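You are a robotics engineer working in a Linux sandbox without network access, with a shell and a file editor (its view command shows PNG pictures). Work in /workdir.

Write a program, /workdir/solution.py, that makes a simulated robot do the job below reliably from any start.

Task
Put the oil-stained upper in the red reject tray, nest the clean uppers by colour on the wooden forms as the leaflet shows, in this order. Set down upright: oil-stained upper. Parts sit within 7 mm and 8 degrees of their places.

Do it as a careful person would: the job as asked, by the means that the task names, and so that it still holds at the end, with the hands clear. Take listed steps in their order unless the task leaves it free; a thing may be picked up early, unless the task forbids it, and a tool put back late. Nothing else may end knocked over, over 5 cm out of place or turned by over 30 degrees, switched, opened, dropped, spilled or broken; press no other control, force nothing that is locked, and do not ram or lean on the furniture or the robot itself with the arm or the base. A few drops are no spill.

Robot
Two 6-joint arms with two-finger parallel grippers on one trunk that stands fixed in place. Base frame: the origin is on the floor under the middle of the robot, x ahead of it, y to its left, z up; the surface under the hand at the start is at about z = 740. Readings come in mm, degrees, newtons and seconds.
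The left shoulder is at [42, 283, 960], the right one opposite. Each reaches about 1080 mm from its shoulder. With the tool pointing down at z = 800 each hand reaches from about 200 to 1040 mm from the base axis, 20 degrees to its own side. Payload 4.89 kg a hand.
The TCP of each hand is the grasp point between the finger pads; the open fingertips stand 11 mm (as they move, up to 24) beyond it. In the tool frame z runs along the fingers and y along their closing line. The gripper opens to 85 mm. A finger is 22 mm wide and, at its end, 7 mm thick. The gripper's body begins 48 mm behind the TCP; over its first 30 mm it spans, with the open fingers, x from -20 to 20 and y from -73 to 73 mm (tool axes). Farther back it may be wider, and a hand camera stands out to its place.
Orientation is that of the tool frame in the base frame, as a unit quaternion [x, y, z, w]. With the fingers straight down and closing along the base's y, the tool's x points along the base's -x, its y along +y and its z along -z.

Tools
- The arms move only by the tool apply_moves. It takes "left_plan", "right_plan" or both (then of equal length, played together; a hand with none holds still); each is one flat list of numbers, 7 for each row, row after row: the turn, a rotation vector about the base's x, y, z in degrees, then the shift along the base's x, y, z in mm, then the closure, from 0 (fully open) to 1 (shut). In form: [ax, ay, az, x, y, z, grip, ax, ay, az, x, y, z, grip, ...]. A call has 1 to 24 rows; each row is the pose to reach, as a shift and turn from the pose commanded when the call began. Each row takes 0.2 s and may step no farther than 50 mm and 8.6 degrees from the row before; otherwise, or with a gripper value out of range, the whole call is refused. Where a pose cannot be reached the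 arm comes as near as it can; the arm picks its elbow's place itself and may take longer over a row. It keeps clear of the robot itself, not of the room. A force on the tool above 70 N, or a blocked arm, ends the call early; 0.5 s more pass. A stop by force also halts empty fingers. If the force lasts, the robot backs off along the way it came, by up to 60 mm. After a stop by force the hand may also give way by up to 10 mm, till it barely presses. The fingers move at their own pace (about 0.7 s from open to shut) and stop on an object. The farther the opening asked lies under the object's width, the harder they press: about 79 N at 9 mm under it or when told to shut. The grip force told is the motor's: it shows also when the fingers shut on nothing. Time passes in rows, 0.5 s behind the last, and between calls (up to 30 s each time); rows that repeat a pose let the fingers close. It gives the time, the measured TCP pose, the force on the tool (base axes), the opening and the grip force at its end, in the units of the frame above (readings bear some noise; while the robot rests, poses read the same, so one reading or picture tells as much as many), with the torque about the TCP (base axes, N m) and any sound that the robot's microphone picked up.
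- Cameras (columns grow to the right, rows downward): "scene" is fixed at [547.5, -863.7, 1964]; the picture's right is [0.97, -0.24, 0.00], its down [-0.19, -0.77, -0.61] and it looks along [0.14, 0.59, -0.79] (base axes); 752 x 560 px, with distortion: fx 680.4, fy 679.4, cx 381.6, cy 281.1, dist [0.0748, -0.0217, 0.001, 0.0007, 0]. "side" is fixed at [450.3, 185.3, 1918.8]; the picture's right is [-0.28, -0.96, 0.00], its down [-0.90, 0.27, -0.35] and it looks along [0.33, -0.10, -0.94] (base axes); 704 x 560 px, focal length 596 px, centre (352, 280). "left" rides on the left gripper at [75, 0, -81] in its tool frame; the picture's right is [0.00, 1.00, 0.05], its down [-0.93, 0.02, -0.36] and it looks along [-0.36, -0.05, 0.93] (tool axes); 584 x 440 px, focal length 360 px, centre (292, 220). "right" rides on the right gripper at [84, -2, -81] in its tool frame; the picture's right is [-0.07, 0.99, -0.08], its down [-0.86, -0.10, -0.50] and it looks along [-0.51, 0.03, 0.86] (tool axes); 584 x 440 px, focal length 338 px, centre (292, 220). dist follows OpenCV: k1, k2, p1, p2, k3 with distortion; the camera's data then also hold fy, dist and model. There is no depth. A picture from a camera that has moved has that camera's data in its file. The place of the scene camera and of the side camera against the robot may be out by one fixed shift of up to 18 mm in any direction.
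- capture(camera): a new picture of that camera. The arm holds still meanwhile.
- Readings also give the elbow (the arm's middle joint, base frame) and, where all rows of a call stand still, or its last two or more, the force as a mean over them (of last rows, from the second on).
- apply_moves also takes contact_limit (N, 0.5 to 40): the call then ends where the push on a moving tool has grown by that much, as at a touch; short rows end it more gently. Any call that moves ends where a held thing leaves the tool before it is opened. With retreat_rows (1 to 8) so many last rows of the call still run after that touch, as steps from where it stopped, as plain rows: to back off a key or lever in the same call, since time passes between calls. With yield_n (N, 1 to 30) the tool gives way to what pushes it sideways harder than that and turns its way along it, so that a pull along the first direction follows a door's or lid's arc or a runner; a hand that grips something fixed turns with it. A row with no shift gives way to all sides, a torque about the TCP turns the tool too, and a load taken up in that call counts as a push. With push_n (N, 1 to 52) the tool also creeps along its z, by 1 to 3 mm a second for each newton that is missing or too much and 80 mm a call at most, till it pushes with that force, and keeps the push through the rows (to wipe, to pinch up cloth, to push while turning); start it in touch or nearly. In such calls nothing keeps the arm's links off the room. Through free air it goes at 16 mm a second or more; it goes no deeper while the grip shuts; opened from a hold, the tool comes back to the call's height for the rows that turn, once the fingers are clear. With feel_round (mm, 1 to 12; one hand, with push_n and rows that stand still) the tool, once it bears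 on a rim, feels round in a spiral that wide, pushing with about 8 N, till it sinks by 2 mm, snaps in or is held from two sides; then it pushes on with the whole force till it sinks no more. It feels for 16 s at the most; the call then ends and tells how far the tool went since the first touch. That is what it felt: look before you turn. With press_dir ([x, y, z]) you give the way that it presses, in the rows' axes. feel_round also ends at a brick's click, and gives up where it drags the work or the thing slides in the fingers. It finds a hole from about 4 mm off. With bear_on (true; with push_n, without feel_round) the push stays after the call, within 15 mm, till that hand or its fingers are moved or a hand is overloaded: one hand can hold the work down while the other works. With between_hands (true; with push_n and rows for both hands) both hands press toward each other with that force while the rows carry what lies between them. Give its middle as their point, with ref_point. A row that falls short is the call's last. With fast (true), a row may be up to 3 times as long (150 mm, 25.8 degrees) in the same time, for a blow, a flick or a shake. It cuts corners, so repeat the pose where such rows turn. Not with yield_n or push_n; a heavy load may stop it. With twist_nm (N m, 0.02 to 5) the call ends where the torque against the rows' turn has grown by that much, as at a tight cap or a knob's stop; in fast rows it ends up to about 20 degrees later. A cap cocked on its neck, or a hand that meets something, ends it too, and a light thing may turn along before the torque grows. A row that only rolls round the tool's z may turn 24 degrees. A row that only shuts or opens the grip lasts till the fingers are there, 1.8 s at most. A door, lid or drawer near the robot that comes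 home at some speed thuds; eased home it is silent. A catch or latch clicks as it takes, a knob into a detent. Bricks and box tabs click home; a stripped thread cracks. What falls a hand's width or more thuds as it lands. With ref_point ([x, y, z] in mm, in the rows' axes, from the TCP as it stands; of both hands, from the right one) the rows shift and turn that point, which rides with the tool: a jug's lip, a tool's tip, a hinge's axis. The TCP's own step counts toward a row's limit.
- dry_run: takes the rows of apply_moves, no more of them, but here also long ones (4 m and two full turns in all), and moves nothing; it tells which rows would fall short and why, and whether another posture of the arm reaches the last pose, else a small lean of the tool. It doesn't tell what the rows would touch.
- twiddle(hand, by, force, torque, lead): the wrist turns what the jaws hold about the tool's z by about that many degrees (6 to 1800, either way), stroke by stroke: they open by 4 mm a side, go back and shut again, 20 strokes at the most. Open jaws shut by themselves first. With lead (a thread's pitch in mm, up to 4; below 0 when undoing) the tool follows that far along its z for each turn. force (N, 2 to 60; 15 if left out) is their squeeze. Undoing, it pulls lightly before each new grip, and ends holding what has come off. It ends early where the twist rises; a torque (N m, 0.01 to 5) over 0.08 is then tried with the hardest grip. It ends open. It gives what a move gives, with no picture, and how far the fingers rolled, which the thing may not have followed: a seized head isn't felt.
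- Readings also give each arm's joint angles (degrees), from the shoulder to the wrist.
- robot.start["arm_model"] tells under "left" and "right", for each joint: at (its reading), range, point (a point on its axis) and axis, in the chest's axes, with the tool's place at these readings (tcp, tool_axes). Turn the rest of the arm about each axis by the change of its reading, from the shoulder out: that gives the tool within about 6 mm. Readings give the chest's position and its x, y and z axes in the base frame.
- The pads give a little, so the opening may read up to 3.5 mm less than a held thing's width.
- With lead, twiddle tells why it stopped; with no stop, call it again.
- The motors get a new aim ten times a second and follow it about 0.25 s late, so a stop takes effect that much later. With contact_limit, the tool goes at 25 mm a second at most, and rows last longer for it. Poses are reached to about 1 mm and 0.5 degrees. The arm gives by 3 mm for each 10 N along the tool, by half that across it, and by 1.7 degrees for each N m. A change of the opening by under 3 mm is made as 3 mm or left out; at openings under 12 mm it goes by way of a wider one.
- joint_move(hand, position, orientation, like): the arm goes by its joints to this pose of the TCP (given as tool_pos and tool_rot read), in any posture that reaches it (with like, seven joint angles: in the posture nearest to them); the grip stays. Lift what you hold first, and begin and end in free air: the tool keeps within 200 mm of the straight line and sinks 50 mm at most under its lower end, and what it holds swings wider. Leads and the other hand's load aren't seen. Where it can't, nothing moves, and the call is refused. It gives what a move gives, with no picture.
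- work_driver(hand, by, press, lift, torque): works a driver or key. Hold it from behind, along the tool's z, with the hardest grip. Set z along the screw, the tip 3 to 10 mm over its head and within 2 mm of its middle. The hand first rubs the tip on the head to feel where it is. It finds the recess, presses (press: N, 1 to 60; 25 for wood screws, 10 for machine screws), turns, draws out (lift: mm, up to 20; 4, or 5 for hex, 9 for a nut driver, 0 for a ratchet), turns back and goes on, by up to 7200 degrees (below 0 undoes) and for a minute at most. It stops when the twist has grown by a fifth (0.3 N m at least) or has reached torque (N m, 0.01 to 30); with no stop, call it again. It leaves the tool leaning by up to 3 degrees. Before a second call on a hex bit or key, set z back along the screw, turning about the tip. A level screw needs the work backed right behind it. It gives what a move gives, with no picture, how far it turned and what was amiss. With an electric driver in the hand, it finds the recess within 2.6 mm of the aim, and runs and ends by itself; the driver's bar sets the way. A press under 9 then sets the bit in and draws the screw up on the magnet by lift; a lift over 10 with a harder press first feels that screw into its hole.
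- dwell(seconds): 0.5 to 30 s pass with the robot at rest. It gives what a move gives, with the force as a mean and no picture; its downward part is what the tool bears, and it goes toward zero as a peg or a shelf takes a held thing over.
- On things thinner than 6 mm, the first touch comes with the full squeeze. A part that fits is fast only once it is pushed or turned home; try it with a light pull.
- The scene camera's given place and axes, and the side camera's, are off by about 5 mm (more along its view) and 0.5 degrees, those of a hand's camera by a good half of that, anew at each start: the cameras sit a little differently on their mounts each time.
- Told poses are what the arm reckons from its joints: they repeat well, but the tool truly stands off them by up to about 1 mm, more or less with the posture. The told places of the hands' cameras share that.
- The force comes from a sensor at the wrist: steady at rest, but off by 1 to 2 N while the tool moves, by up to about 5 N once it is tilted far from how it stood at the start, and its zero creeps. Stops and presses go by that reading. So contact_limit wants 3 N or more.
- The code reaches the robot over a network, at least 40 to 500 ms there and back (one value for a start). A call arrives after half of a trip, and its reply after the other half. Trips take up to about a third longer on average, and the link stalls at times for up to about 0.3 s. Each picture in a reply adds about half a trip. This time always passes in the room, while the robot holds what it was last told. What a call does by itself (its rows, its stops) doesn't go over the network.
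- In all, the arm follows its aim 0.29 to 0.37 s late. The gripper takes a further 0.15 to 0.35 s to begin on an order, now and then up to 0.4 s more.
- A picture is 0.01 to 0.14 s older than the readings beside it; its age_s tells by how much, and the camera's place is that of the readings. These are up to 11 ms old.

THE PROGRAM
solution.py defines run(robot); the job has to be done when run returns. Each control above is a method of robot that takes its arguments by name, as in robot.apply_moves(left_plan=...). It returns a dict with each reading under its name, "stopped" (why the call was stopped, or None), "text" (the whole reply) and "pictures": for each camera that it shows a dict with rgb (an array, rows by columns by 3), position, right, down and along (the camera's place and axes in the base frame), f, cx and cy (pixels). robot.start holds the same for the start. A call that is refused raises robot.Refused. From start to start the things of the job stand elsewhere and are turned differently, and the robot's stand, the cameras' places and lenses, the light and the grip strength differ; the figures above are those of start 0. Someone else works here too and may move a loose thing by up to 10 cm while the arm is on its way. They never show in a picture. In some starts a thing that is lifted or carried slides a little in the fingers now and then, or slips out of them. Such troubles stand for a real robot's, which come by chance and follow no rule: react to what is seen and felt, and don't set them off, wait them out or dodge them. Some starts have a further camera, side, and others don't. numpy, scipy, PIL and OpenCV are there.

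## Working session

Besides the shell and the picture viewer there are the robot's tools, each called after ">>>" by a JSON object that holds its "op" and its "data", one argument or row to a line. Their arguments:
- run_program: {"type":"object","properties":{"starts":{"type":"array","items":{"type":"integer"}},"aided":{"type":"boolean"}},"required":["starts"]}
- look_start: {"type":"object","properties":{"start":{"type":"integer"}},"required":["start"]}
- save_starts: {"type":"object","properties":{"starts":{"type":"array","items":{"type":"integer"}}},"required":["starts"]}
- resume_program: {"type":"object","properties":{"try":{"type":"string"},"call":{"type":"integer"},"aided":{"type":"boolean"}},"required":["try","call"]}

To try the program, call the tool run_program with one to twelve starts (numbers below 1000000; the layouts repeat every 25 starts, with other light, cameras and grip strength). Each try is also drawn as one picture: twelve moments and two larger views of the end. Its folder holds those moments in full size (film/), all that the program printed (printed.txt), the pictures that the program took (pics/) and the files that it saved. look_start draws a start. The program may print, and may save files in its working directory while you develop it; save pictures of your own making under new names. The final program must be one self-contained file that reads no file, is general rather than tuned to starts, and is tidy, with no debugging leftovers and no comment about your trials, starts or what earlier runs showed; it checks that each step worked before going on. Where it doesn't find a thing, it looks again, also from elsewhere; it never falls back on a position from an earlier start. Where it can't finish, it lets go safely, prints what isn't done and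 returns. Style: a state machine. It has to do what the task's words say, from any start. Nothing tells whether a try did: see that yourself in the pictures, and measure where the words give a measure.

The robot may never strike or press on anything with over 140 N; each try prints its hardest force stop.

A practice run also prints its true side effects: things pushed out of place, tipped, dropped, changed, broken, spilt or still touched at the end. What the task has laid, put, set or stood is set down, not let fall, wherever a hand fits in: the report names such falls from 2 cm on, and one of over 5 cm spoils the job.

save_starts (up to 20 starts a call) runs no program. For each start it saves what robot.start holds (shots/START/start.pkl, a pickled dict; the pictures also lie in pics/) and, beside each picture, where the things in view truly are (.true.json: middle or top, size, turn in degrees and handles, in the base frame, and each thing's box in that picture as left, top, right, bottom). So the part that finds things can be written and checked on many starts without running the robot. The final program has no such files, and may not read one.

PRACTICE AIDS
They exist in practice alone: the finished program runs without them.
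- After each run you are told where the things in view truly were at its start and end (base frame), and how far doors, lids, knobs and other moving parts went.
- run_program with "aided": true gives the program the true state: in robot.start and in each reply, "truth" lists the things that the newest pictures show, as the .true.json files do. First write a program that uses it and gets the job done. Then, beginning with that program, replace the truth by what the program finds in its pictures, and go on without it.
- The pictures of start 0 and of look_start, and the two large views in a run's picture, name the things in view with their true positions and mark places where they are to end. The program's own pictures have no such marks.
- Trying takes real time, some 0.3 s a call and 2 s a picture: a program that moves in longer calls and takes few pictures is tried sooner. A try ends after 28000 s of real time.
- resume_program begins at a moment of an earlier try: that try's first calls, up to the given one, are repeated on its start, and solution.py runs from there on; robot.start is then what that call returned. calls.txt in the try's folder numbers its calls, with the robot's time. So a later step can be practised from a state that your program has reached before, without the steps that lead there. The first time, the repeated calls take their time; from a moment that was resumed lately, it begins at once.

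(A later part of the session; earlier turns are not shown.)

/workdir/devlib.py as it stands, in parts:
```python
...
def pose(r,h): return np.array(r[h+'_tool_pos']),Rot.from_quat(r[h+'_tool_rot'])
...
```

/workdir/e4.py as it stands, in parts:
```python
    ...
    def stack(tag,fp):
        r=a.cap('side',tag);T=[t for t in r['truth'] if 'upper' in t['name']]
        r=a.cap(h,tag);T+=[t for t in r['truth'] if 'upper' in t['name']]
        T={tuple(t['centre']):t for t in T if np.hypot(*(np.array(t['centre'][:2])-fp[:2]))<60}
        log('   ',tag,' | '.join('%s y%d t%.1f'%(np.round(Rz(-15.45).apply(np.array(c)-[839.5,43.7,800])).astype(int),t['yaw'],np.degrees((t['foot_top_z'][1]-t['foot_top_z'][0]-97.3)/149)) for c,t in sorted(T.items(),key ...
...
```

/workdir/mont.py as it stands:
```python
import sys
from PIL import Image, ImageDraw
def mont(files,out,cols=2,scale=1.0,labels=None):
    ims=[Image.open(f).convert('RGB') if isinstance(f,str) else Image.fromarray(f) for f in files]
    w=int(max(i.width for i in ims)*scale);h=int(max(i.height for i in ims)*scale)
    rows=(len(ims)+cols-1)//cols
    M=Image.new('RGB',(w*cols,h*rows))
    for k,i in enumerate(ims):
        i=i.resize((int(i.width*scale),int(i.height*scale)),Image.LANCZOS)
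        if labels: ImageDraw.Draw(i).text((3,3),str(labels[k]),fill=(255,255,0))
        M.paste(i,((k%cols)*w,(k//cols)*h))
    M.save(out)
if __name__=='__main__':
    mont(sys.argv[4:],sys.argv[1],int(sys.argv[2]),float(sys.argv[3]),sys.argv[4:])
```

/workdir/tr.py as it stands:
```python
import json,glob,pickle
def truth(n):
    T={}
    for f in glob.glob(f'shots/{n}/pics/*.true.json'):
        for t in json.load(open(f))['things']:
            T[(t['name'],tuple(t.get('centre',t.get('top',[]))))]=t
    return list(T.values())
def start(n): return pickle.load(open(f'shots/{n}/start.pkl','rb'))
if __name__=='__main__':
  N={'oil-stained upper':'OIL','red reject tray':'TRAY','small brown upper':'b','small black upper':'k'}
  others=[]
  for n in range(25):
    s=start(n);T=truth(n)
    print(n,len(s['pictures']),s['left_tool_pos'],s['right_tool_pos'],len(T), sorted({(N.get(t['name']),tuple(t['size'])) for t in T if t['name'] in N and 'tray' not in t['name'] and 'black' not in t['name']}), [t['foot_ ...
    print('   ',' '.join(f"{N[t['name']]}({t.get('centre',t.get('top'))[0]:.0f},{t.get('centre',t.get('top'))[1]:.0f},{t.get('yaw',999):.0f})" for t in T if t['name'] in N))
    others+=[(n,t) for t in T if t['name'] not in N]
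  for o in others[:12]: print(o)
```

View /tmp/a.png

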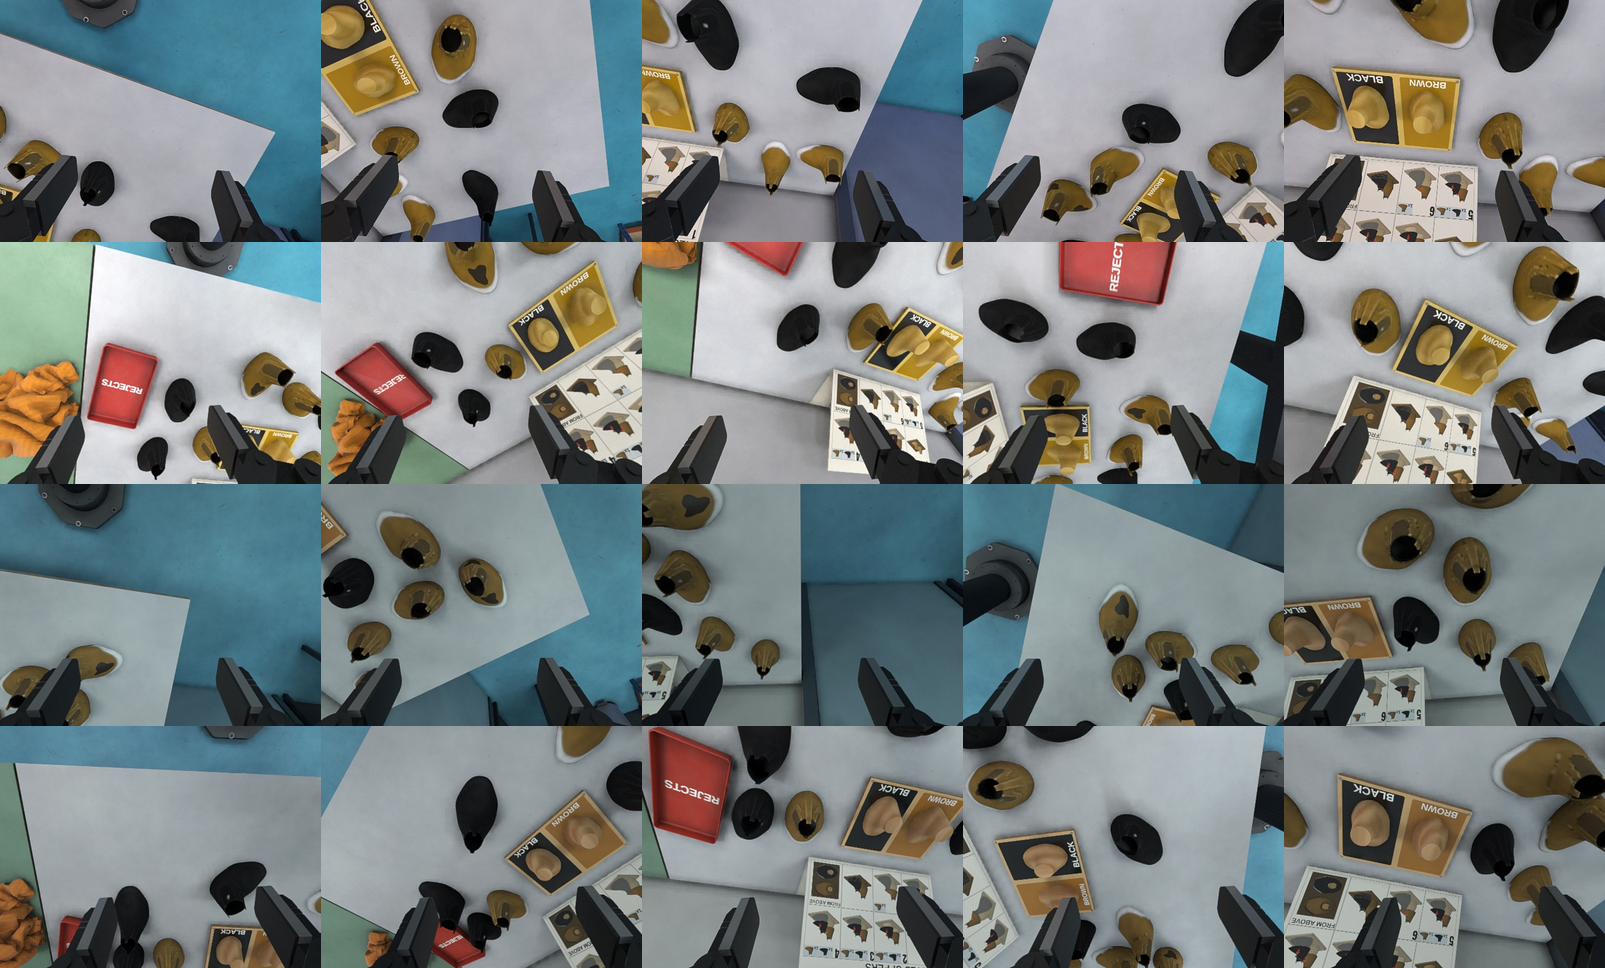

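```bash
cd /workdir; mkdir -p src; cat > src/a_kin.py <<'E'
"""Reject the oil-stained shoe upper, then nest the clean ones by colour on their forms.

Lengths are in mm and angles in degrees, in the robot's base frame, unless a name says otherwise.
"""
import heapq
from dataclasses import dataclass, field, replace

import cv2
import numpy as np
from scipy import ndimage
from scipy.interpolate import CubicSpline
from scipy.spatial import cKDTree
from scipy.spatial.transform import Rotation

# ------------------------------------------------------------------------------------------------
# Poses and the arms' kinematics
# ------------------------------------------------------------------------------------------------

HANDS = ("left", "right")
SIDE = {"left": 1.0, "right": -1.0}
UP = np.array([0.0, 0.0, 1.0])
POINTING_DOWN = np.diag([-1.0, 1.0, -1.0])

SHOULDER = np.array([60.0, -420.0, 960.0])      # of the right arm; the left is its mirror image
UPPER_ARM, FOREARM, WRIST_OFFSET, WRIST_LINK, TOOL_LENGTH = 425.0, 392.0, 134.0, 100.0, 242.0
JOINT_LOW = np.array([-100.0, -35.0, 9.0, 15.0, 30.0, -170.0])
JOINT_HIGH = np.array([100.0, 105.0, 148.0, 215.0, 150.0, 170.0])


def turn(axis, degrees):
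    return Rotation.from_rotvec(np.asarray(axis, float) * degrees, degrees=True).as_matrix()


def turn_z(degrees):
    c, s = np.cos(np.radians(degrees)), np.sin(np.radians(degrees))
    return np.array([[c, -s, 0.0], [s, c, 0.0], [0.0, 0.0, 1.0]])


def wrap(degrees):
    return (degrees + 180.0) % 360.0 - 180.0


def angle_between(rot_a, rot_b):
    return np.degrees(np.arccos(np.clip((np.sum(rot_a * rot_b) - 1) / 2, -1, 1)))


def tool_rot(yaw, lean=0.0):
    """Fingers down, camera looking along yaw; with lean the fingers point that way too."""
    return turn_z(yaw) @ turn((0, -1, 0), lean) @ POINTING_DOWN


@dataclass(frozen=True, eq=False)
class Pose:
    pos: np.ndarray
    rot: np.ndarray

    @staticmethod
    def flat(x, y, z, yaw):
        return Pose(np.array([x, y, z], float), turn_z(yaw))

    def __matmul__(self, other):
        return Pose(self.pos + self.rot @ other.pos, self.rot @ other.rot)

    def inverse(self):
        return Pose(-self.rot.T @ self.pos, self.rot.T)

    def apply(self, points):
        return np.asarray(points) @ self.rot.T + self.pos

    def local(self, points):
        return (np.asarray(points) - self.pos) @ self.rot

    def shifted(self, shift):
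        return Pose(self.pos + shift, self.rot)

    def raised(self, height):
        return self.shifted(height * UP)

    def toward(self, other, share):
        vector = Rotation.from_matrix(other.rot @ self.rot.T).as_rotvec()
        return Pose(self.pos + share * (other.pos - self.pos),
                    Rotation.from_rotvec(share * vector).as_matrix() @ self.rot)

    def distance(self, other):
        return np.linalg.norm(self.pos - other.pos)

    @property
    def yaw(self):
        return np.degrees(np.arctan2(self.rot[1, 0], self.rot[0, 0]))

    @property
    def tilt(self):
        return np.degrees(np.arccos(np.clip(self.rot[2, 2], -1, 1)))


def mirror(hand):
    return np.array([1.0, -SIDE[hand], 1.0])


def shoulder(hand):
    return SHOULDER * mirror(hand)


def solve_joints(hand, tool):
    """The six joint angles for a tool pose with the elbow up, or None if out of reach."""
    flip = mirror(hand)
    along, across = tool.rot[:, 2] * flip, tool.rot[:, 0] * flip
    wrist = tool.pos * flip - TOOL_LENGTH * along - SHOULDER
    radius = np.hypot(wrist[0], wrist[1])
    if radius < 1.5 * WRIST_OFFSET:
        return None
    swing = np.arctan2(wrist[1], wrist[0]) - np.arcsin(WRIST_OFFSET / radius)
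    out = np.array([np.cos(swing), np.sin(swing), 0.0])
    bend = np.arccos(np.clip(along[1] * out[0] - along[0] * out[1], -1, 1))
    pitch = np.arctan2(-along @ out, -along[2])
    link = out * np.cos(pitch) - UP * np.sin(pitch)
    reach, rise = (wrist - WRIST_LINK * link) @ out, (wrist - WRIST_LINK * link)[2]
    cosine = (reach ** 2 + rise ** 2 - UPPER_ARM ** 2 - FOREARM ** 2) / (2 * UPPER_ARM * FOREARM)
    if abs(cosine) >= 1:
        return None
    elbow = np.arccos(cosine)
    lift = np.arctan2(reach, rise) - np.arctan2(FOREARM * np.sin(elbow), UPPER_ARM + FOREARM * cosine)
    roll = np.arctan2(np.linalg.det([across, link, along]), -link @ across)
    joints = np.degrees([swing, lift, elbow, lift + elbow - pitch, bend, roll])
    return joints if np.all((joints > JOINT_LOW) & (joints < JOINT_HIGH)) else None


def arm_chain(hand, joints):
    """The tool pose and the arm's corner points, from the elbow to the last wrist joint."""
    swing, lift, elbow, wrist, bend, roll = np.radians(joints)
    out = np.array([np.cos(swing), np.sin(swing), 0.0])
    inward = np.array([-out[1], out[0], 0.0])
    pitch = lift + elbow - wrist
    link = out * np.cos(pitch) - UP * np.sin(pitch)
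    along = inward * np.cos(bend) - (UP * np.cos(pitch) + out * np.sin(pitch)) * np.sin(bend)
    across = -link * np.cos(roll) - np.cross(along, link) * np.sin(roll)
    corners = [SHOULDER + UPPER_ARM * (out * np.sin(lift) + UP * np.cos(lift))]
    corners.append(corners[-1] + FOREARM * (out * np.sin(lift + elbow) + UP * np.cos(lift + elbow)))
    corners.append(corners[-1] + WRIST_OFFSET * inward)
    corners.append(corners[-1] + WRIST_LINK * link)
    flip = mirror(hand)
    along, across, corners = along * flip, across * flip, np.array(corners) * flip
    rot = np.column_stack([across, np.cross(along, across), along])
    return Pose(corners[-1] + TOOL_LENGTH * along, rot), corners


def box_corners(xs, ys, zs):
    return np.array([(x, y, z) for x in xs for y in ys for z in zs], float)


def gripper_boxes(opening):
    """The fingers, their links and the gripper's body as boxes in the tool frame."""
    half = opening / 2
    tip = 13.0 + 11.0 * np.sqrt(max(0.0, 1 - (opening / 85.5) ** 2))
    boxes = [box_corners((-39, 39), (-46, 46), (-120, -62))]
    for side in (-1, 1):
        boxes.append(box_corners((-13, 13), (side * (half - 2), side * (half + 11)), (tip - 44, tip)))
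        boxes.append(box_corners((-16, 16), (side * (half + 2), side * (half + 22)), (tip - 60, tip - 18)))
        boxes.append(np.vstack([
            box_corners((-22, 22), (side * (half - 3), side * (half + 26)), (tip - 44,)),
            box_corners((-22, 22), (side * 4, side * (half / 2 + 54)), (-66,))]))
    return boxes


E
cat > src/b_pic.py <<'E'
# ------------------------------------------------------------------------------------------------
# Pictures
# ------------------------------------------------------------------------------------------------

def fill_hull(mask, pixels):
    hull = cv2.convexHull(np.round(np.clip(pixels, -9000, 9000) * 16).astype(np.int32))
    cv2.fillConvexPoly(mask, hull, 1, shift=4)


def grow(mask, pixels):
    kernel = cv2.getStructuringElement(cv2.MORPH_ELLIPSE, (2 * pixels + 1,) * 2)
    return cv2.dilate(mask.astype(np.uint8), kernel) > 0


class Picture:
    """A hand camera's picture, with colours taken relative to the grey table top.

    mount is the camera's shared, estimated error on its bracket: a shift and a turn in its own axes.
    """

    def __init__(self, data, hand, tool, opening, mount):
        self.hand, self.tool, self.mount = hand, tool, mount
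        left, _, right = np.linalg.svd(np.column_stack([data["right"], data["down"], data["along"]]))
        self.told = Pose(np.array(data["position"], float), left @ right)
        self.focal = np.array([data["f"], data.get("fy", data["f"])])
        self.centre = np.array([data["cx"], data["cy"]]) - 0.5
        self.distortion = np.asarray(data.get("dist", ()), float)
        self.update_camera()
        rgb = cv2.GaussianBlur(np.asarray(data["rgb"], np.float32), (0, 0), 0.7)
        self.shape = rgb.shape[:2]
        self.fingers = grow(self.silhouette([tool.apply(b) for b in gripper_boxes(opening)]), 3)
        self.colour = rgb / self._table_colour(rgb)

    def update_camera(self):
        self.camera = self.told @ Pose(self.mount[:3], turn(self.mount[3:], 1.0))

    def _table_colour(self, rgb):
        pixels = rgb[::3, ::3][~self.fingers[::3, ::3]]
        level = pixels.max(1)
        pale = (pixels.min(1) > 0.76 * level) & (level > 60)
        if pale.sum() < 200:
            return np.full(3, 170, np.float32)
        return np.median(pixels[pale & (level > 0.6 * np.percentile(level[pale], 90))], axis=0)

    def project(self, points):
        local = self.camera.local(points)
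        plane = local[..., :2] / np.maximum(local[..., 2:], 5.0)
        if self.distortion.any():
            k1, k2, p1, p2, k3 = self.distortion
            x, y = np.clip(plane[..., 0], -1.3, 1.3), np.clip(plane[..., 1], -1.3, 1.3)
            r2 = x * x + y * y
            radial = r2 * (k1 + r2 * (k2 + r2 * k3))
            plane = plane + np.stack([x * radial + 2 * p1 * x * y + p2 * (r2 + 2 * x * x),
                                      y * radial + 2 * p2 * x * y + p1 * (r2 + 2 * y * y)], -1)
        return plane * self.focal + self.centre

    def silhouette(self, convex_parts):
        mask = np.zeros(self.shape, np.uint8)
        for part in convex_parts:
            if self.camera.local(part)[:, 2].max() > 20:
                fill_hull(mask, self.project(part))
        return mask

    @staticmethod
    def read(image, pixels, outside=0.0):
        """An image's values at any array of pixel positions."""
        shape = pixels.shape[:-1]
        flat = pixels.reshape(-1, 2).astype(np.float32)
        flat = np.pad(flat, ((0, -len(flat) % 512 + 512 * (len(flat) == 0)), (0, 0))).reshape(-1, 512, 2)
        values = cv2.remap(image.astype(np.float32, copy=False), flat, None, cv2.INTER_LINEAR,
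                           borderMode=cv2.BORDER_CONSTANT, borderValue=(outside,) * 4)
        return values.reshape((-1,) + image.shape[2:])[:int(np.prod(shape))].reshape(shape + image.shape[2:])

    def sees(self, pixels, hidden=None):
        hidden = self.fingers if hidden is None else hidden
        return self.read(hidden, pixels, outside=1.0) < 0.01

    def layer(self, name):
        """A mask of one class of colours, or a channel in which the edges of things show."""
        red, green, blue = np.moveaxis(self.colour, -1, 0)
        if name == "dark":
            return np.maximum(red, blue) < 0.36
        if name == "warm":
            return (blue < 0.72 * red - 0.04) & (green > 0.45 * red) & (green < 1.05 * red)
        if name == "red":
            return (green < 0.45 * red) & (red > 0.4) & (blue > 0.62 * green)
        if name == "table":
            return (np.abs(red - green) < 0.1 * green) & (np.abs(blue - green) < 0.13 * green) & (green > 0.45)
        raise ValueError(name)


E
cat > dv.py <<'E'
import glob,pickle,numpy as np,cv2,json
from mont import mont
G={}
for f in sorted(glob.glob('/workdir/src/*.py')): exec(compile(open(f).read(),f,'exec'),globals())
import tr
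def load(n,run='012'):
    P=pickle.load(open(f'runs/{run}_start{n}/pics.pkl','rb'));mounts={h:np.zeros(6) for h in HANDS};out=[]
    for p in P:
        h=p['cam']
        if h in HANDS:
            r=p['read'];out.append(Picture(p['pic'],h,Pose(np.array(r[h+'_tool_pos']),Rotation.from_quat(r[h+'_tool_rot']).as_matrix()),r[h+'_grip_width'],mounts[h]));out[-1].rgb=p['pic']['rgb'];out[-1].tag=p['tag'];out[-1].truth=p['truth']
    return out
SETS=[100,101,102,103,104,105,106,107,108,109,110,121]
E
python3 - <<'E'
from dv import *
for h in HANDS:
    for q in ([10,30,80,120,70,40],[-20,50,60,170,110,-150]):
        T,c=arm_chain(h,q);print(solve_joints(h,T).round(2),np.linalg.det(T.rot).round(3),end=' ')
print(solve_joints('left',Pose(np.array([900,0,1000.]),tool_rot(0,35))).round(1))
ims=[]
for n,i in((121,4),(107,1),(107,7),(102,6),(103,9),(104,5),(105,4),(108,9),(109,6),(110,8),(106,2)):
    p=load(n)[i];im=p.rgb.copy()//3
    for k,c in(('table',(150,150,150)),('dark',(0,0,255)),('warm',(255,220,0)),('red',(255,0,0))): im[p.layer(k)]=c
    im[p.fingers]=p.rgb[p.fingers]//2+np.array([0,90,0],np.uint8);ims.append(im)
p=load(0,'004')[4];im=p.rgb.copy();im[p.fingers]=p.rgb[p.fingers]//2+np.array([0,90,0],np.uint8);ims.append(im)
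mont(ims,'/tmp/a.png',4,0.65)
E
```

```text
[ 10.  30.  80. 120.  70.  40.] 1.0 [ -20.   50.   60.  170.  110. -150.] 1.0 [ 10.  30.  80. 120.  70.  40.] 1.0 [ -20.   50.   60.  170.  110. -150.] 1.0 [ 21.5  52.6  48.3 134.  102.1  17.9]
```

View /tmp/a.png

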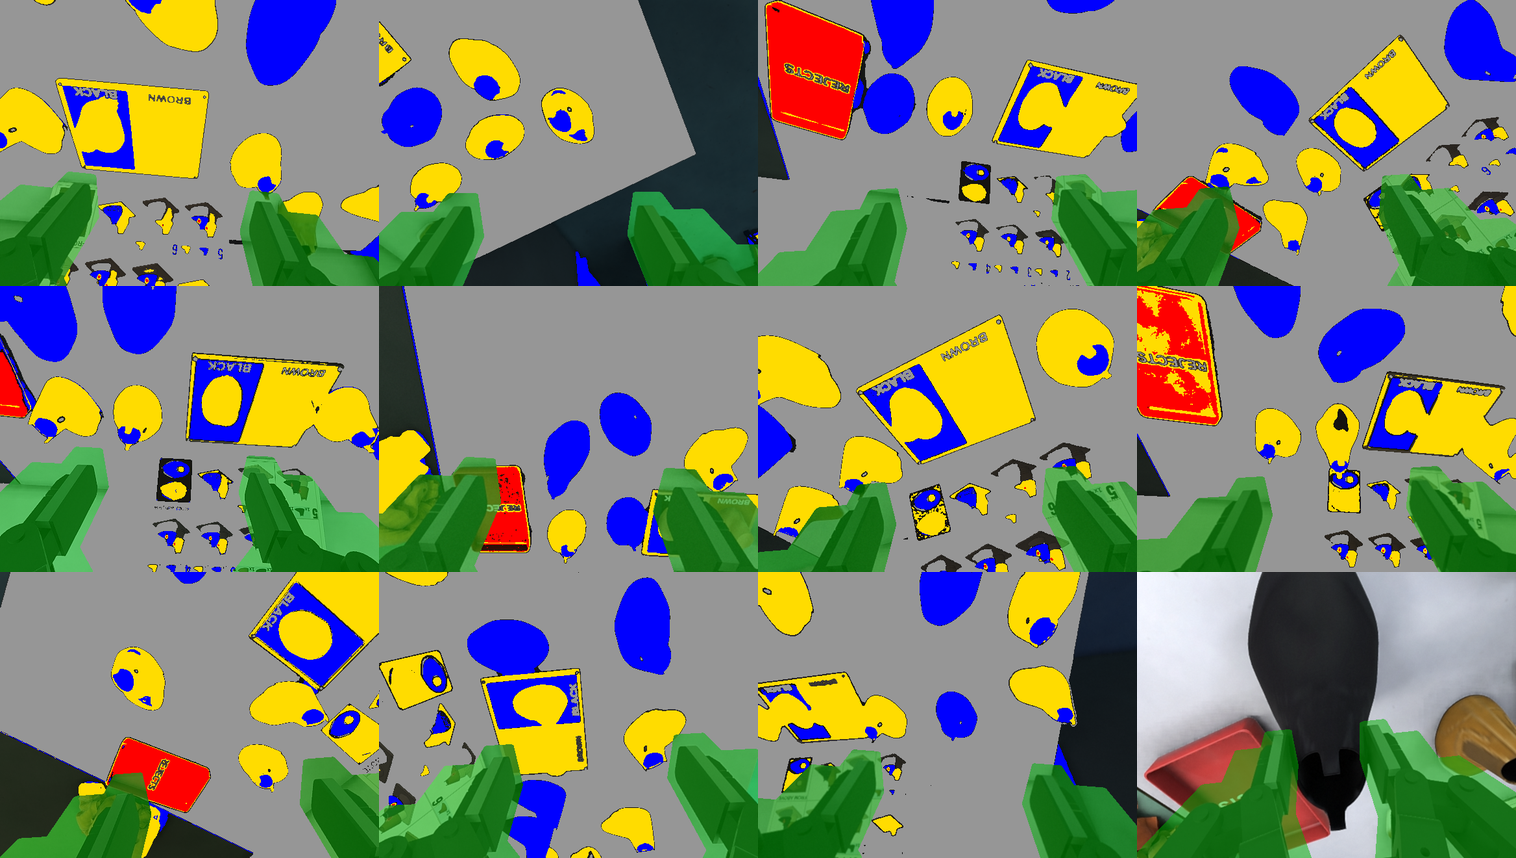

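```bash
cd /workdir; python3 - <<'E'
from dv import *
L=load(100);ims=[]
best=[]
def rect(p,d,lean,step=2.):
    s,t=np.meshgrid(np.arange(260,-260,-step),np.arange(340,-30,-step))
    X=Pose.flat(1088,85,740,15).apply(np.stack([d+t*np.cos(np.radians(lean)),s,t*np.sin(np.radians(lean))],-1))
    u=p.project(X);return p.read(p.colour,u),p.sees(u)
B=load(0,'005');B[0].mount[:]=[-0.45,2.47,3.5,.05,.13,-.36]
for p in B:p.update_camera()
V=B+L
for d in range(-110,-70,4):
  for lean in range(48,64,2):
    R=[rect(p,d,lean,4) for p in V];I=np.array([r[0].mean(-1) for r in R]);W=np.array([r[1] for r in R]).astype(float);W[:,:14]=0;W[:,-9:]=0;W[:,:,:15]=0;W[:,:,-15:]=0
    m=(I*W).sum(0)/(W.sum(0)+1e-6);best.append((((I-m)**2*W).sum()/W.sum(),d,lean))
print(sorted(best)[:4]);_,d,lean=min(best)
R=[rect(p,d,lean,1) for p in V];I=np.array([r[0] for r in R]);W=np.array([r[1] for r in R]).astype(float)[...,None]
m=(I*W).sum(0)/(W.sum(0)+1e-6);ims.append(np.clip(m*180,0,255).astype(np.uint8))
# unrolled texture of brown upper
Z,CX,par,NA,e,Vv=pickle.load(open('shape.pkl','rb'))
def unroll(pics,pose,s):
    X=pose.apply(Vv*s);N=np.cross(np.roll(X,-1,1)-np.roll(X,1,1),np.gradient(X,axis=0));N/=np.linalg.norm(N,axis=-1,keepdims=True)
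    acc=0;ws=0
    for p in pics:
        u=p.project(X);v=p.camera.pos-X;dist=np.linalg.norm(v,axis=-1);w=np.clip((v*N).sum(-1)/dist-.3,0,1)**2*p.sees(u)/dist**2*1e5
        acc=acc+p.read(p.colour,u)*w[...,None];ws=ws+w[...,None]
    return cv2.resize(np.roll(np.clip(acc/(ws+1e-6)*200,0,255).astype(np.uint8)[::-1],60,1),(720,172))
ims.append(np.vstack([unroll([p for p in load(0,'004') if p.tag=='brown'],Pose.flat(627,151,740,103),1),unroll(load(107),Pose.flat(648,227,746,92),155/149)]))
ims.append(np.vstack([unroll(load(109),Pose.flat(560,-274,731,-32),154/149),unroll(load(104),Pose.flat(541,171,732,30),159/149)]))
ims.append(np.vstack([unroll(load(106),Pose.flat(685,-273,741,29),153/149),unroll(load(110),Pose.flat(742,294,744,-113),155/149)]))
mont(ims,'/tmp/a.png',2,1)
import colorsys
for n in SETS:
    T=[t for t in tr.truth(n%25) if 'top' in t][0];o=[]
    for p in load(n):
        u=p.project(Pose.flat(*T['top'],T['yaw']).apply([[35,70,0],[-35,-70,0],[35,-70,0],[-35,70,0]]));c=p.read(p.colour,u)[p.sees(u)]
        o+=list(c)
    c=np.median(o,0);print(n,c.round(2),round((c[1]-c[2])/(c[0]-c[2]),2),end=' | ')
E
```

```text
[(np.float64(0.013858201793151016), -94, 60), (np.float64(0.014102754606738368), -90, 62), (np.float64(0.014760012934531774), -98, 58), (np.float64(0.014948536017910147), -90, 60)]
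100 [0.92 0.33 0.29] 0.06 | 101 [0.96 0.3  0.35] -0.09 | 102 [1.12 0.41 0.44] -0.05 | 103 [0.91 0.32 0.36] -0.08 | 104 [1.04 0.39 0.26] 0.16 | 105 [1.06 0.41 0.38] 0.04 | 106 [1.06 0.33 0.27] 0.07 | 107 [0.95 0.34 0.28] 0.09 | 108 [1.04 0.42 0.34] 0.12 | 109 [1.   0.33 0.33] 0.0 | 110 [1.03 0.36 0.28] 0.11 | 121 [1.   0.38 0.35] 0.04 | 
```

View /tmp/a.png

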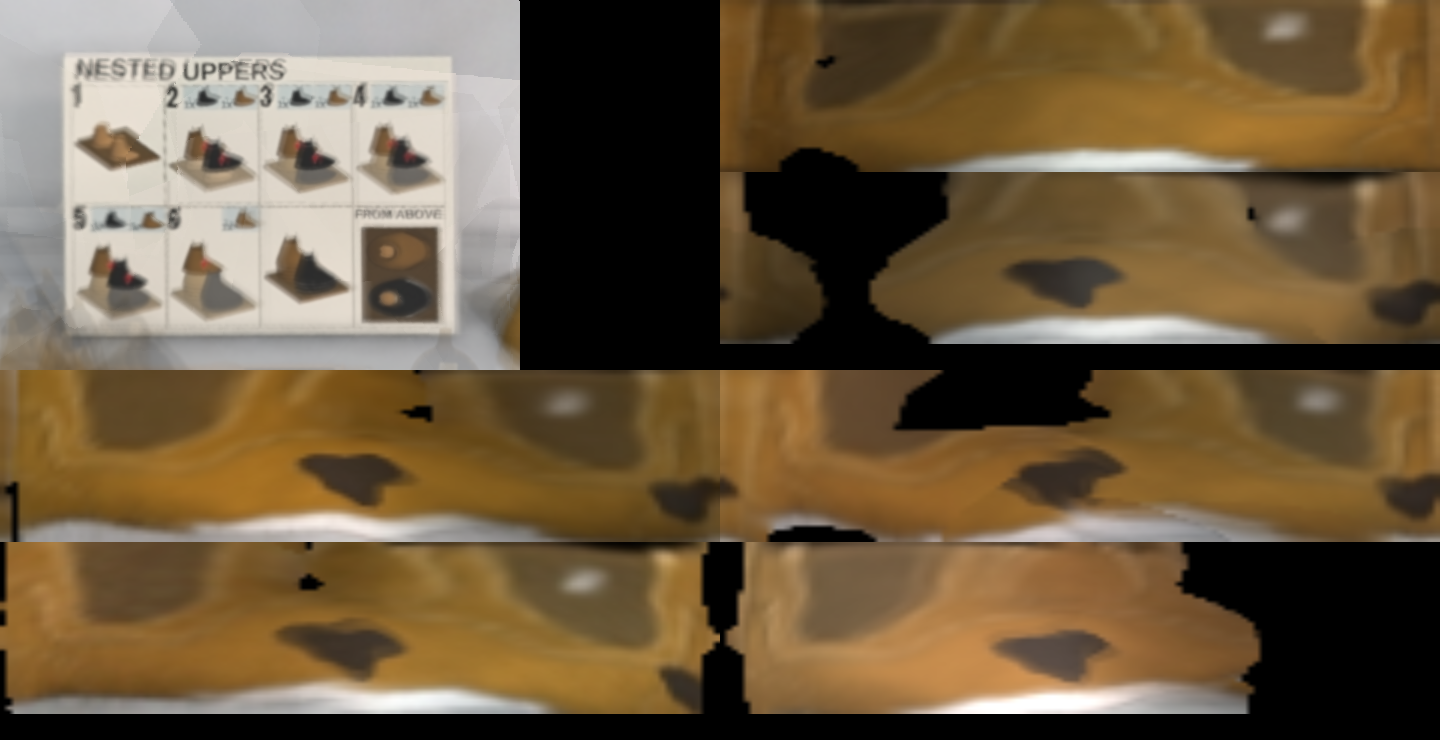

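```bash
cd /workdir && ls && cat src/a_kin.py && cat src/b_pic.py && cat dv.py && cat tr.py
```

```text
devlib.py
dv.py
e1.py
e2.py
e3.py
e4.py
e5.py
fitshape.py
fitshape2.py
kin.py
mont.py
pics
runs
shape.pkl
shots
solution.py
src
start0
tr.py
"""Reject the oil-stained shoe upper, then nest the clean ones by colour on their forms.

Lengths are in mm and angles in degrees, in the robot's base frame, unless a name says otherwise.
"""
import heapq
from dataclasses import dataclass, field, replace

import cv2
import numpy as np
from scipy import ndimage
from scipy.interpolate import CubicSpline
from scipy.spatial import cKDTree
from scipy.spatial.transform import Rotation

# ------------------------------------------------------------------------------------------------
# Poses and the arms' kinematics
# ------------------------------------------------------------------------------------------------

HANDS = ("left", "right")
SIDE = {"left": 1.0, "right": -1.0}
UP = np.array([0.0, 0.0, 1.0])
POINTING_DOWN = np.diag([-1.0, 1.0, -1.0])

SHOULDER = np.array([60.0, -420.0, 960.0])      # of the right arm; the left is its mirror image
UPPER_ARM, FOREARM, WRIST_OFFSET, WRIST_LINK, TOOL_LENGTH = 425.0, 392.0, 134.0, 100.0, 242.0
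JOINT_LOW = np.array([-100.0, -35.0, 9.0, 15.0, 30.0, -170.0])
JOINT_HIGH = np.array([100.0, 105.0, 148.0, 215.0, 150.0, 170.0])


def turn(axis, degrees):
    return Rotation.from_rotvec(np.asarray(axis, float) * degrees, degrees=True).as_matrix()


def turn_z(degrees):
    c, s = np.cos(np.radians(degrees)), np.sin(np.radians(degrees))
    return np.array([[c, -s, 0.0], [s, c, 0.0], [0.0, 0.0, 1.0]])


def wrap(degrees):
    return (degrees + 180.0) % 360.0 - 180.0


def angle_between(rot_a, rot_b):
    return np.degrees(np.arccos(np.clip((np.sum(rot_a * rot_b) - 1) / 2, -1, 1)))


def tool_rot(yaw, lean=0.0):
    """Fingers down, camera looking along yaw; with lean the fingers point that way too."""
    return turn_z(yaw) @ turn((0, -1, 0), lean) @ POINTING_DOWN


@dataclass(frozen=True, eq=False)
class Pose:
    pos: np.ndarray
    rot: np.ndarray

    @staticmethod
    def flat(x, y, z, yaw):
        return Pose(np.array([x, y, z], float), turn_z(yaw))

    def __matmul__(self, other):
        return Pose(self.pos + self.rot @ other.pos, self.rot @ other.rot)

    def inverse(self):
        return Pose(-self.rot.T @ self.pos, self.rot.T)

    def apply(self, points):
        return np.asarray(points) @ self.rot.T + self.pos

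    def local(self, points):
        return (np.asarray(points) - self.pos) @ self.rot

    def shifted(self, shift):
        return Pose(self.pos + shift, self.rot)

    def raised(self, height):
        return self.shifted(height * UP)

    def toward(self, other, share):
        vector = Rotation.from_matrix(other.rot @ self.rot.T).as_rotvec()
        return Pose(self.pos + share * (other.pos - self.pos),
                    Rotation.from_rotvec(share * vector).as_matrix() @ self.rot)

    def distance(self, other):
        return np.linalg.norm(self.pos - other.pos)

    @property
    def yaw(self):
        return np.degrees(np.arctan2(self.rot[1, 0], self.rot[0, 0]))

    @property
    def tilt(self):
        return np.degrees(np.arccos(np.clip(self.rot[2, 2], -1, 1)))


def mirror(hand):
    return np.array([1.0, -SIDE[hand], 1.0])


def shoulder(hand):
    return SHOULDER * mirror(hand)


def solve_joints(hand, tool):
    """The six joint angles for a tool pose with the elbow up, or None if out of reach."""
    flip = mirror(hand)
    along, across = tool.rot[:, 2] * flip, tool.rot[:, 0] * flip
    wrist = tool.pos * flip - TOOL_LENGTH * along - SHOULDER
    radius = np.hypot(wrist[0], wrist[1])
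    if radius < 1.5 * WRIST_OFFSET:
        return None
    swing = np.arctan2(wrist[1], wrist[0]) - np.arcsin(WRIST_OFFSET / radius)
    out = np.array([np.cos(swing), np.sin(swing), 0.0])
    bend = np.arccos(np.clip(along[1] * out[0] - along[0] * out[1], -1, 1))
    pitch = np.arctan2(-along @ out, -along[2])
    link = out * np.cos(pitch) - UP * np.sin(pitch)
    reach, rise = (wrist - WRIST_LINK * link) @ out, (wrist - WRIST_LINK * link)[2]
    cosine = (reach ** 2 + rise ** 2 - UPPER_ARM ** 2 - FOREARM ** 2) / (2 * UPPER_ARM * FOREARM)
    if abs(cosine) >= 1:
        return None
    elbow = np.arccos(cosine)
    lift = np.arctan2(reach, rise) - np.arctan2(FOREARM * np.sin(elbow), UPPER_ARM + FOREARM * cosine)
    roll = np.arctan2(np.linalg.det([across, link, along]), -link @ across)
    joints = np.degrees([swing, lift, elbow, lift + elbow - pitch, bend, roll])
    return joints if np.all((joints > JOINT_LOW) & (joints < JOINT_HIGH)) else None


def arm_chain(hand, joints):
    """The tool pose and the arm's corner points, from the elbow to the last wrist joint."""
    swing, lift, elbow, wrist, bend, roll = np.radians(joints)
    out = np.array([np.cos(swing), np.sin(swing), 0.0])
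    inward = np.array([-out[1], out[0], 0.0])
    pitch = lift + elbow - wrist
    link = out * np.cos(pitch) - UP * np.sin(pitch)
    along = inward * np.cos(bend) - (UP * np.cos(pitch) + out * np.sin(pitch)) * np.sin(bend)
    across = -link * np.cos(roll) - np.cross(along, link) * np.sin(roll)
    corners = [SHOULDER + UPPER_ARM * (out * np.sin(lift) + UP * np.cos(lift))]
    corners.append(corners[-1] + FOREARM * (out * np.sin(lift + elbow) + UP * np.cos(lift + elbow)))
    corners.append(corners[-1] + WRIST_OFFSET * inward)
    corners.append(corners[-1] + WRIST_LINK * link)
    flip = mirror(hand)
    along, across, corners = along * flip, across * flip, np.array(corners) * flip
    rot = np.column_stack([across, np.cross(along, across), along])
    return Pose(corners[-1] + TOOL_LENGTH * along, rot), corners


def box_corners(xs, ys, zs):
    return np.array([(x, y, z) for x in xs for y in ys for z in zs], float)


def gripper_boxes(opening):
    """The fingers, their links and the gripper's body as boxes in the tool frame."""
    half = opening / 2
    tip = 13.0 + 11.0 * np.sqrt(max(0.0, 1 - (opening / 85.5) ** 2))
    boxes = [box_corners((-39, 39), (-46, 46), (-120, -62))]
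    for side in (-1, 1):
        boxes.append(box_corners((-13, 13), (side * (half - 2), side * (half + 11)), (tip - 44, tip)))
        boxes.append(box_corners((-16, 16), (side * (half + 2), side * (half + 22)), (tip - 60, tip - 18)))
        boxes.append(np.vstack([
            box_corners((-22, 22), (side * (half - 3), side * (half + 26)), (tip - 44,)),
            box_corners((-22, 22), (side * 4, side * (half / 2 + 54)), (-66,))]))
    return boxes


# ------------------------------------------------------------------------------------------------
# Pictures
# ------------------------------------------------------------------------------------------------

def fill_hull(mask, pixels):
    hull = cv2.convexHull(np.round(np.clip(pixels, -9000, 9000) * 16).astype(np.int32))
    cv2.fillConvexPoly(mask, hull, 1, shift=4)


def grow(mask, pixels):
    kernel = cv2.getStructuringElement(cv2.MORPH_ELLIPSE, (2 * pixels + 1,) * 2)
    return cv2.dilate(mask.astype(np.uint8), kernel) > 0


class Picture:
    """A hand camera's picture, with colours taken relative to the grey table top.

    mount is the camera's shared, estimated error on its bracket: a shift and a turn in its own axes.
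    """

    def __init__(self, data, hand, tool, opening, mount):
        self.hand, self.tool, self.mount = hand, tool, mount
        left, _, right = np.linalg.svd(np.column_stack([data["right"], data["down"], data["along"]]))
        self.told = Pose(np.array(data["position"], float), left @ right)
        self.focal = np.array([data["f"], data.get("fy", data["f"])])
        self.centre = np.array([data["cx"], data["cy"]]) - 0.5
        self.distortion = np.asarray(data.get("dist", ()), float)
        self.update_camera()
        rgb = cv2.GaussianBlur(np.asarray(data["rgb"], np.float32), (0, 0), 0.7)
        self.shape = rgb.shape[:2]
        self.fingers = grow(self.silhouette([tool.apply(b) for b in gripper_boxes(opening)]), 3)
        self.colour = rgb / self._table_colour(rgb)

    def update_camera(self):
        self.camera = self.told @ Pose(self.mount[:3], turn(self.mount[3:], 1.0))

    def _table_colour(self, rgb):
        pixels = rgb[::3, ::3][~self.fingers[::3, ::3]]
        level = pixels.max(1)
        pale = (pixels.min(1) > 0.76 * level) & (level > 60)
        if pale.sum() < 200:
            return np.full(3, 170, np.float32)
        return np.median(pixels[pale & (level > 0.6 * np.percentile(level[pale], 90))], axis=0)

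    def project(self, points):
        local = self.camera.local(points)
        plane = local[..., :2] / np.maximum(local[..., 2:], 5.0)
        if self.distortion.any():
            k1, k2, p1, p2, k3 = self.distortion
            x, y = np.clip(plane[..., 0], -1.3, 1.3), np.clip(plane[..., 1], -1.3, 1.3)
            r2 = x * x + y * y
            radial = r2 * (k1 + r2 * (k2 + r2 * k3))
            plane = plane + np.stack([x * radial + 2 * p1 * x * y + p2 * (r2 + 2 * x * x),
                                      y * radial + 2 * p2 * x * y + p1 * (r2 + 2 * y * y)], -1)
        return plane * self.focal + self.centre

    def silhouette(self, convex_parts):
        mask = np.zeros(self.shape, np.uint8)
        for part in convex_parts:
            if self.camera.local(part)[:, 2].max() > 20:
                fill_hull(mask, self.project(part))
        return mask

    @staticmethod
    def read(image, pixels, outside=0.0):
        """An image's values at any array of pixel positions."""
        shape = pixels.shape[:-1]
        flat = pixels.reshape(-1, 2).astype(np.float32)
        flat = np.pad(flat, ((0, -len(flat) % 512 + 512 * (len(flat) == 0)), (0, 0))).reshape(-1, 512, 2)
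        values = cv2.remap(image.astype(np.float32, copy=False), flat, None, cv2.INTER_LINEAR,
                           borderMode=cv2.BORDER_CONSTANT, borderValue=(outside,) * 4)
        return values.reshape((-1,) + image.shape[2:])[:int(np.prod(shape))].reshape(shape + image.shape[2:])

    def sees(self, pixels, hidden=None):
        hidden = self.fingers if hidden is None else hidden
        return self.read(hidden, pixels, outside=1.0) < 0.01

    def layer(self, name):
        """A mask of one class of colours, or a channel in which the edges of things show."""
        red, green, blue = np.moveaxis(self.colour, -1, 0)
        if name == "dark":
            return np.maximum(red, blue) < 0.36
        if name == "warm":
            return (blue < 0.72 * red - 0.04) & (green > 0.45 * red) & (green < 1.05 * red)
        if name == "red":
            return (green < 0.45 * red) & (red > 0.4) & (blue > 0.62 * green)
        if name == "table":
            return (np.abs(red - green) < 0.1 * green) & (np.abs(blue - green) < 0.13 * green) & (green > 0.45)
        raise ValueError(name)


import glob,pickle,numpy as np,cv2,json
from mont import mont
G={}
for f in sorted(glob.glob('/workdir/src/*.py')): exec(compile(open(f).read(),f,'exec'),globals())
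import tr
def load(n,run='012'):
    P=pickle.load(open(f'runs/{run}_start{n}/pics.pkl','rb'));mounts={h:np.zeros(6) for h in HANDS};out=[]
    for p in P:
        h=p['cam']
        if h in HANDS:
            r=p['read'];out.append(Picture(p['pic'],h,Pose(np.array(r[h+'_tool_pos']),Rotation.from_quat(r[h+'_tool_rot']).as_matrix()),r[h+'_grip_width'],mounts[h]));out[-1].rgb=p['pic']['rgb'];out[-1].tag=p['tag'];out[-1].truth=p['truth']
    return out
SETS=[100,101,102,103,104,105,106,107,108,109,110,121]
import json,glob,pickle
def truth(n):
    T={}
    for f in glob.glob(f'shots/{n}/pics/*.true.json'):
        for t in json.load(open(f))['things']:
            T[(t['name'],tuple(t.get('centre',t.get('top',[]))))]=t
    return list(T.values())
def start(n): return pickle.load(open(f'shots/{n}/start.pkl','rb'))
if __name__=='__main__':
  N={'oil-stained upper':'OIL','red reject tray':'TRAY','small brown upper':'b','small black upper':'k'}
  others=[]
  for n in range(25):
    s=start(n);T=truth(n)
    print(n,len(s['pictures']),s['left_tool_pos'],s['right_tool_pos'],len(T), sorted({(N.get(t['name']),tuple(t['size'])) for t in T if t['name'] in N and 'tray' not in t['name'] and 'black' not in t['name']}), [t['foot_top_z'] for t in T if 'oil' in t['name']])
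    print('   ',' '.join(f"{N[t['name']]}({t.get('centre',t.get('top'))[0]:.0f},{t.get('centre',t.get('top'))[1]:.0f},{t.get('yaw',999):.0f})" for t in T if t['name'] in N))
    others+=[(n,t) for t in T if t['name'] not in N]
  for o in others[:12]: print(o)
```

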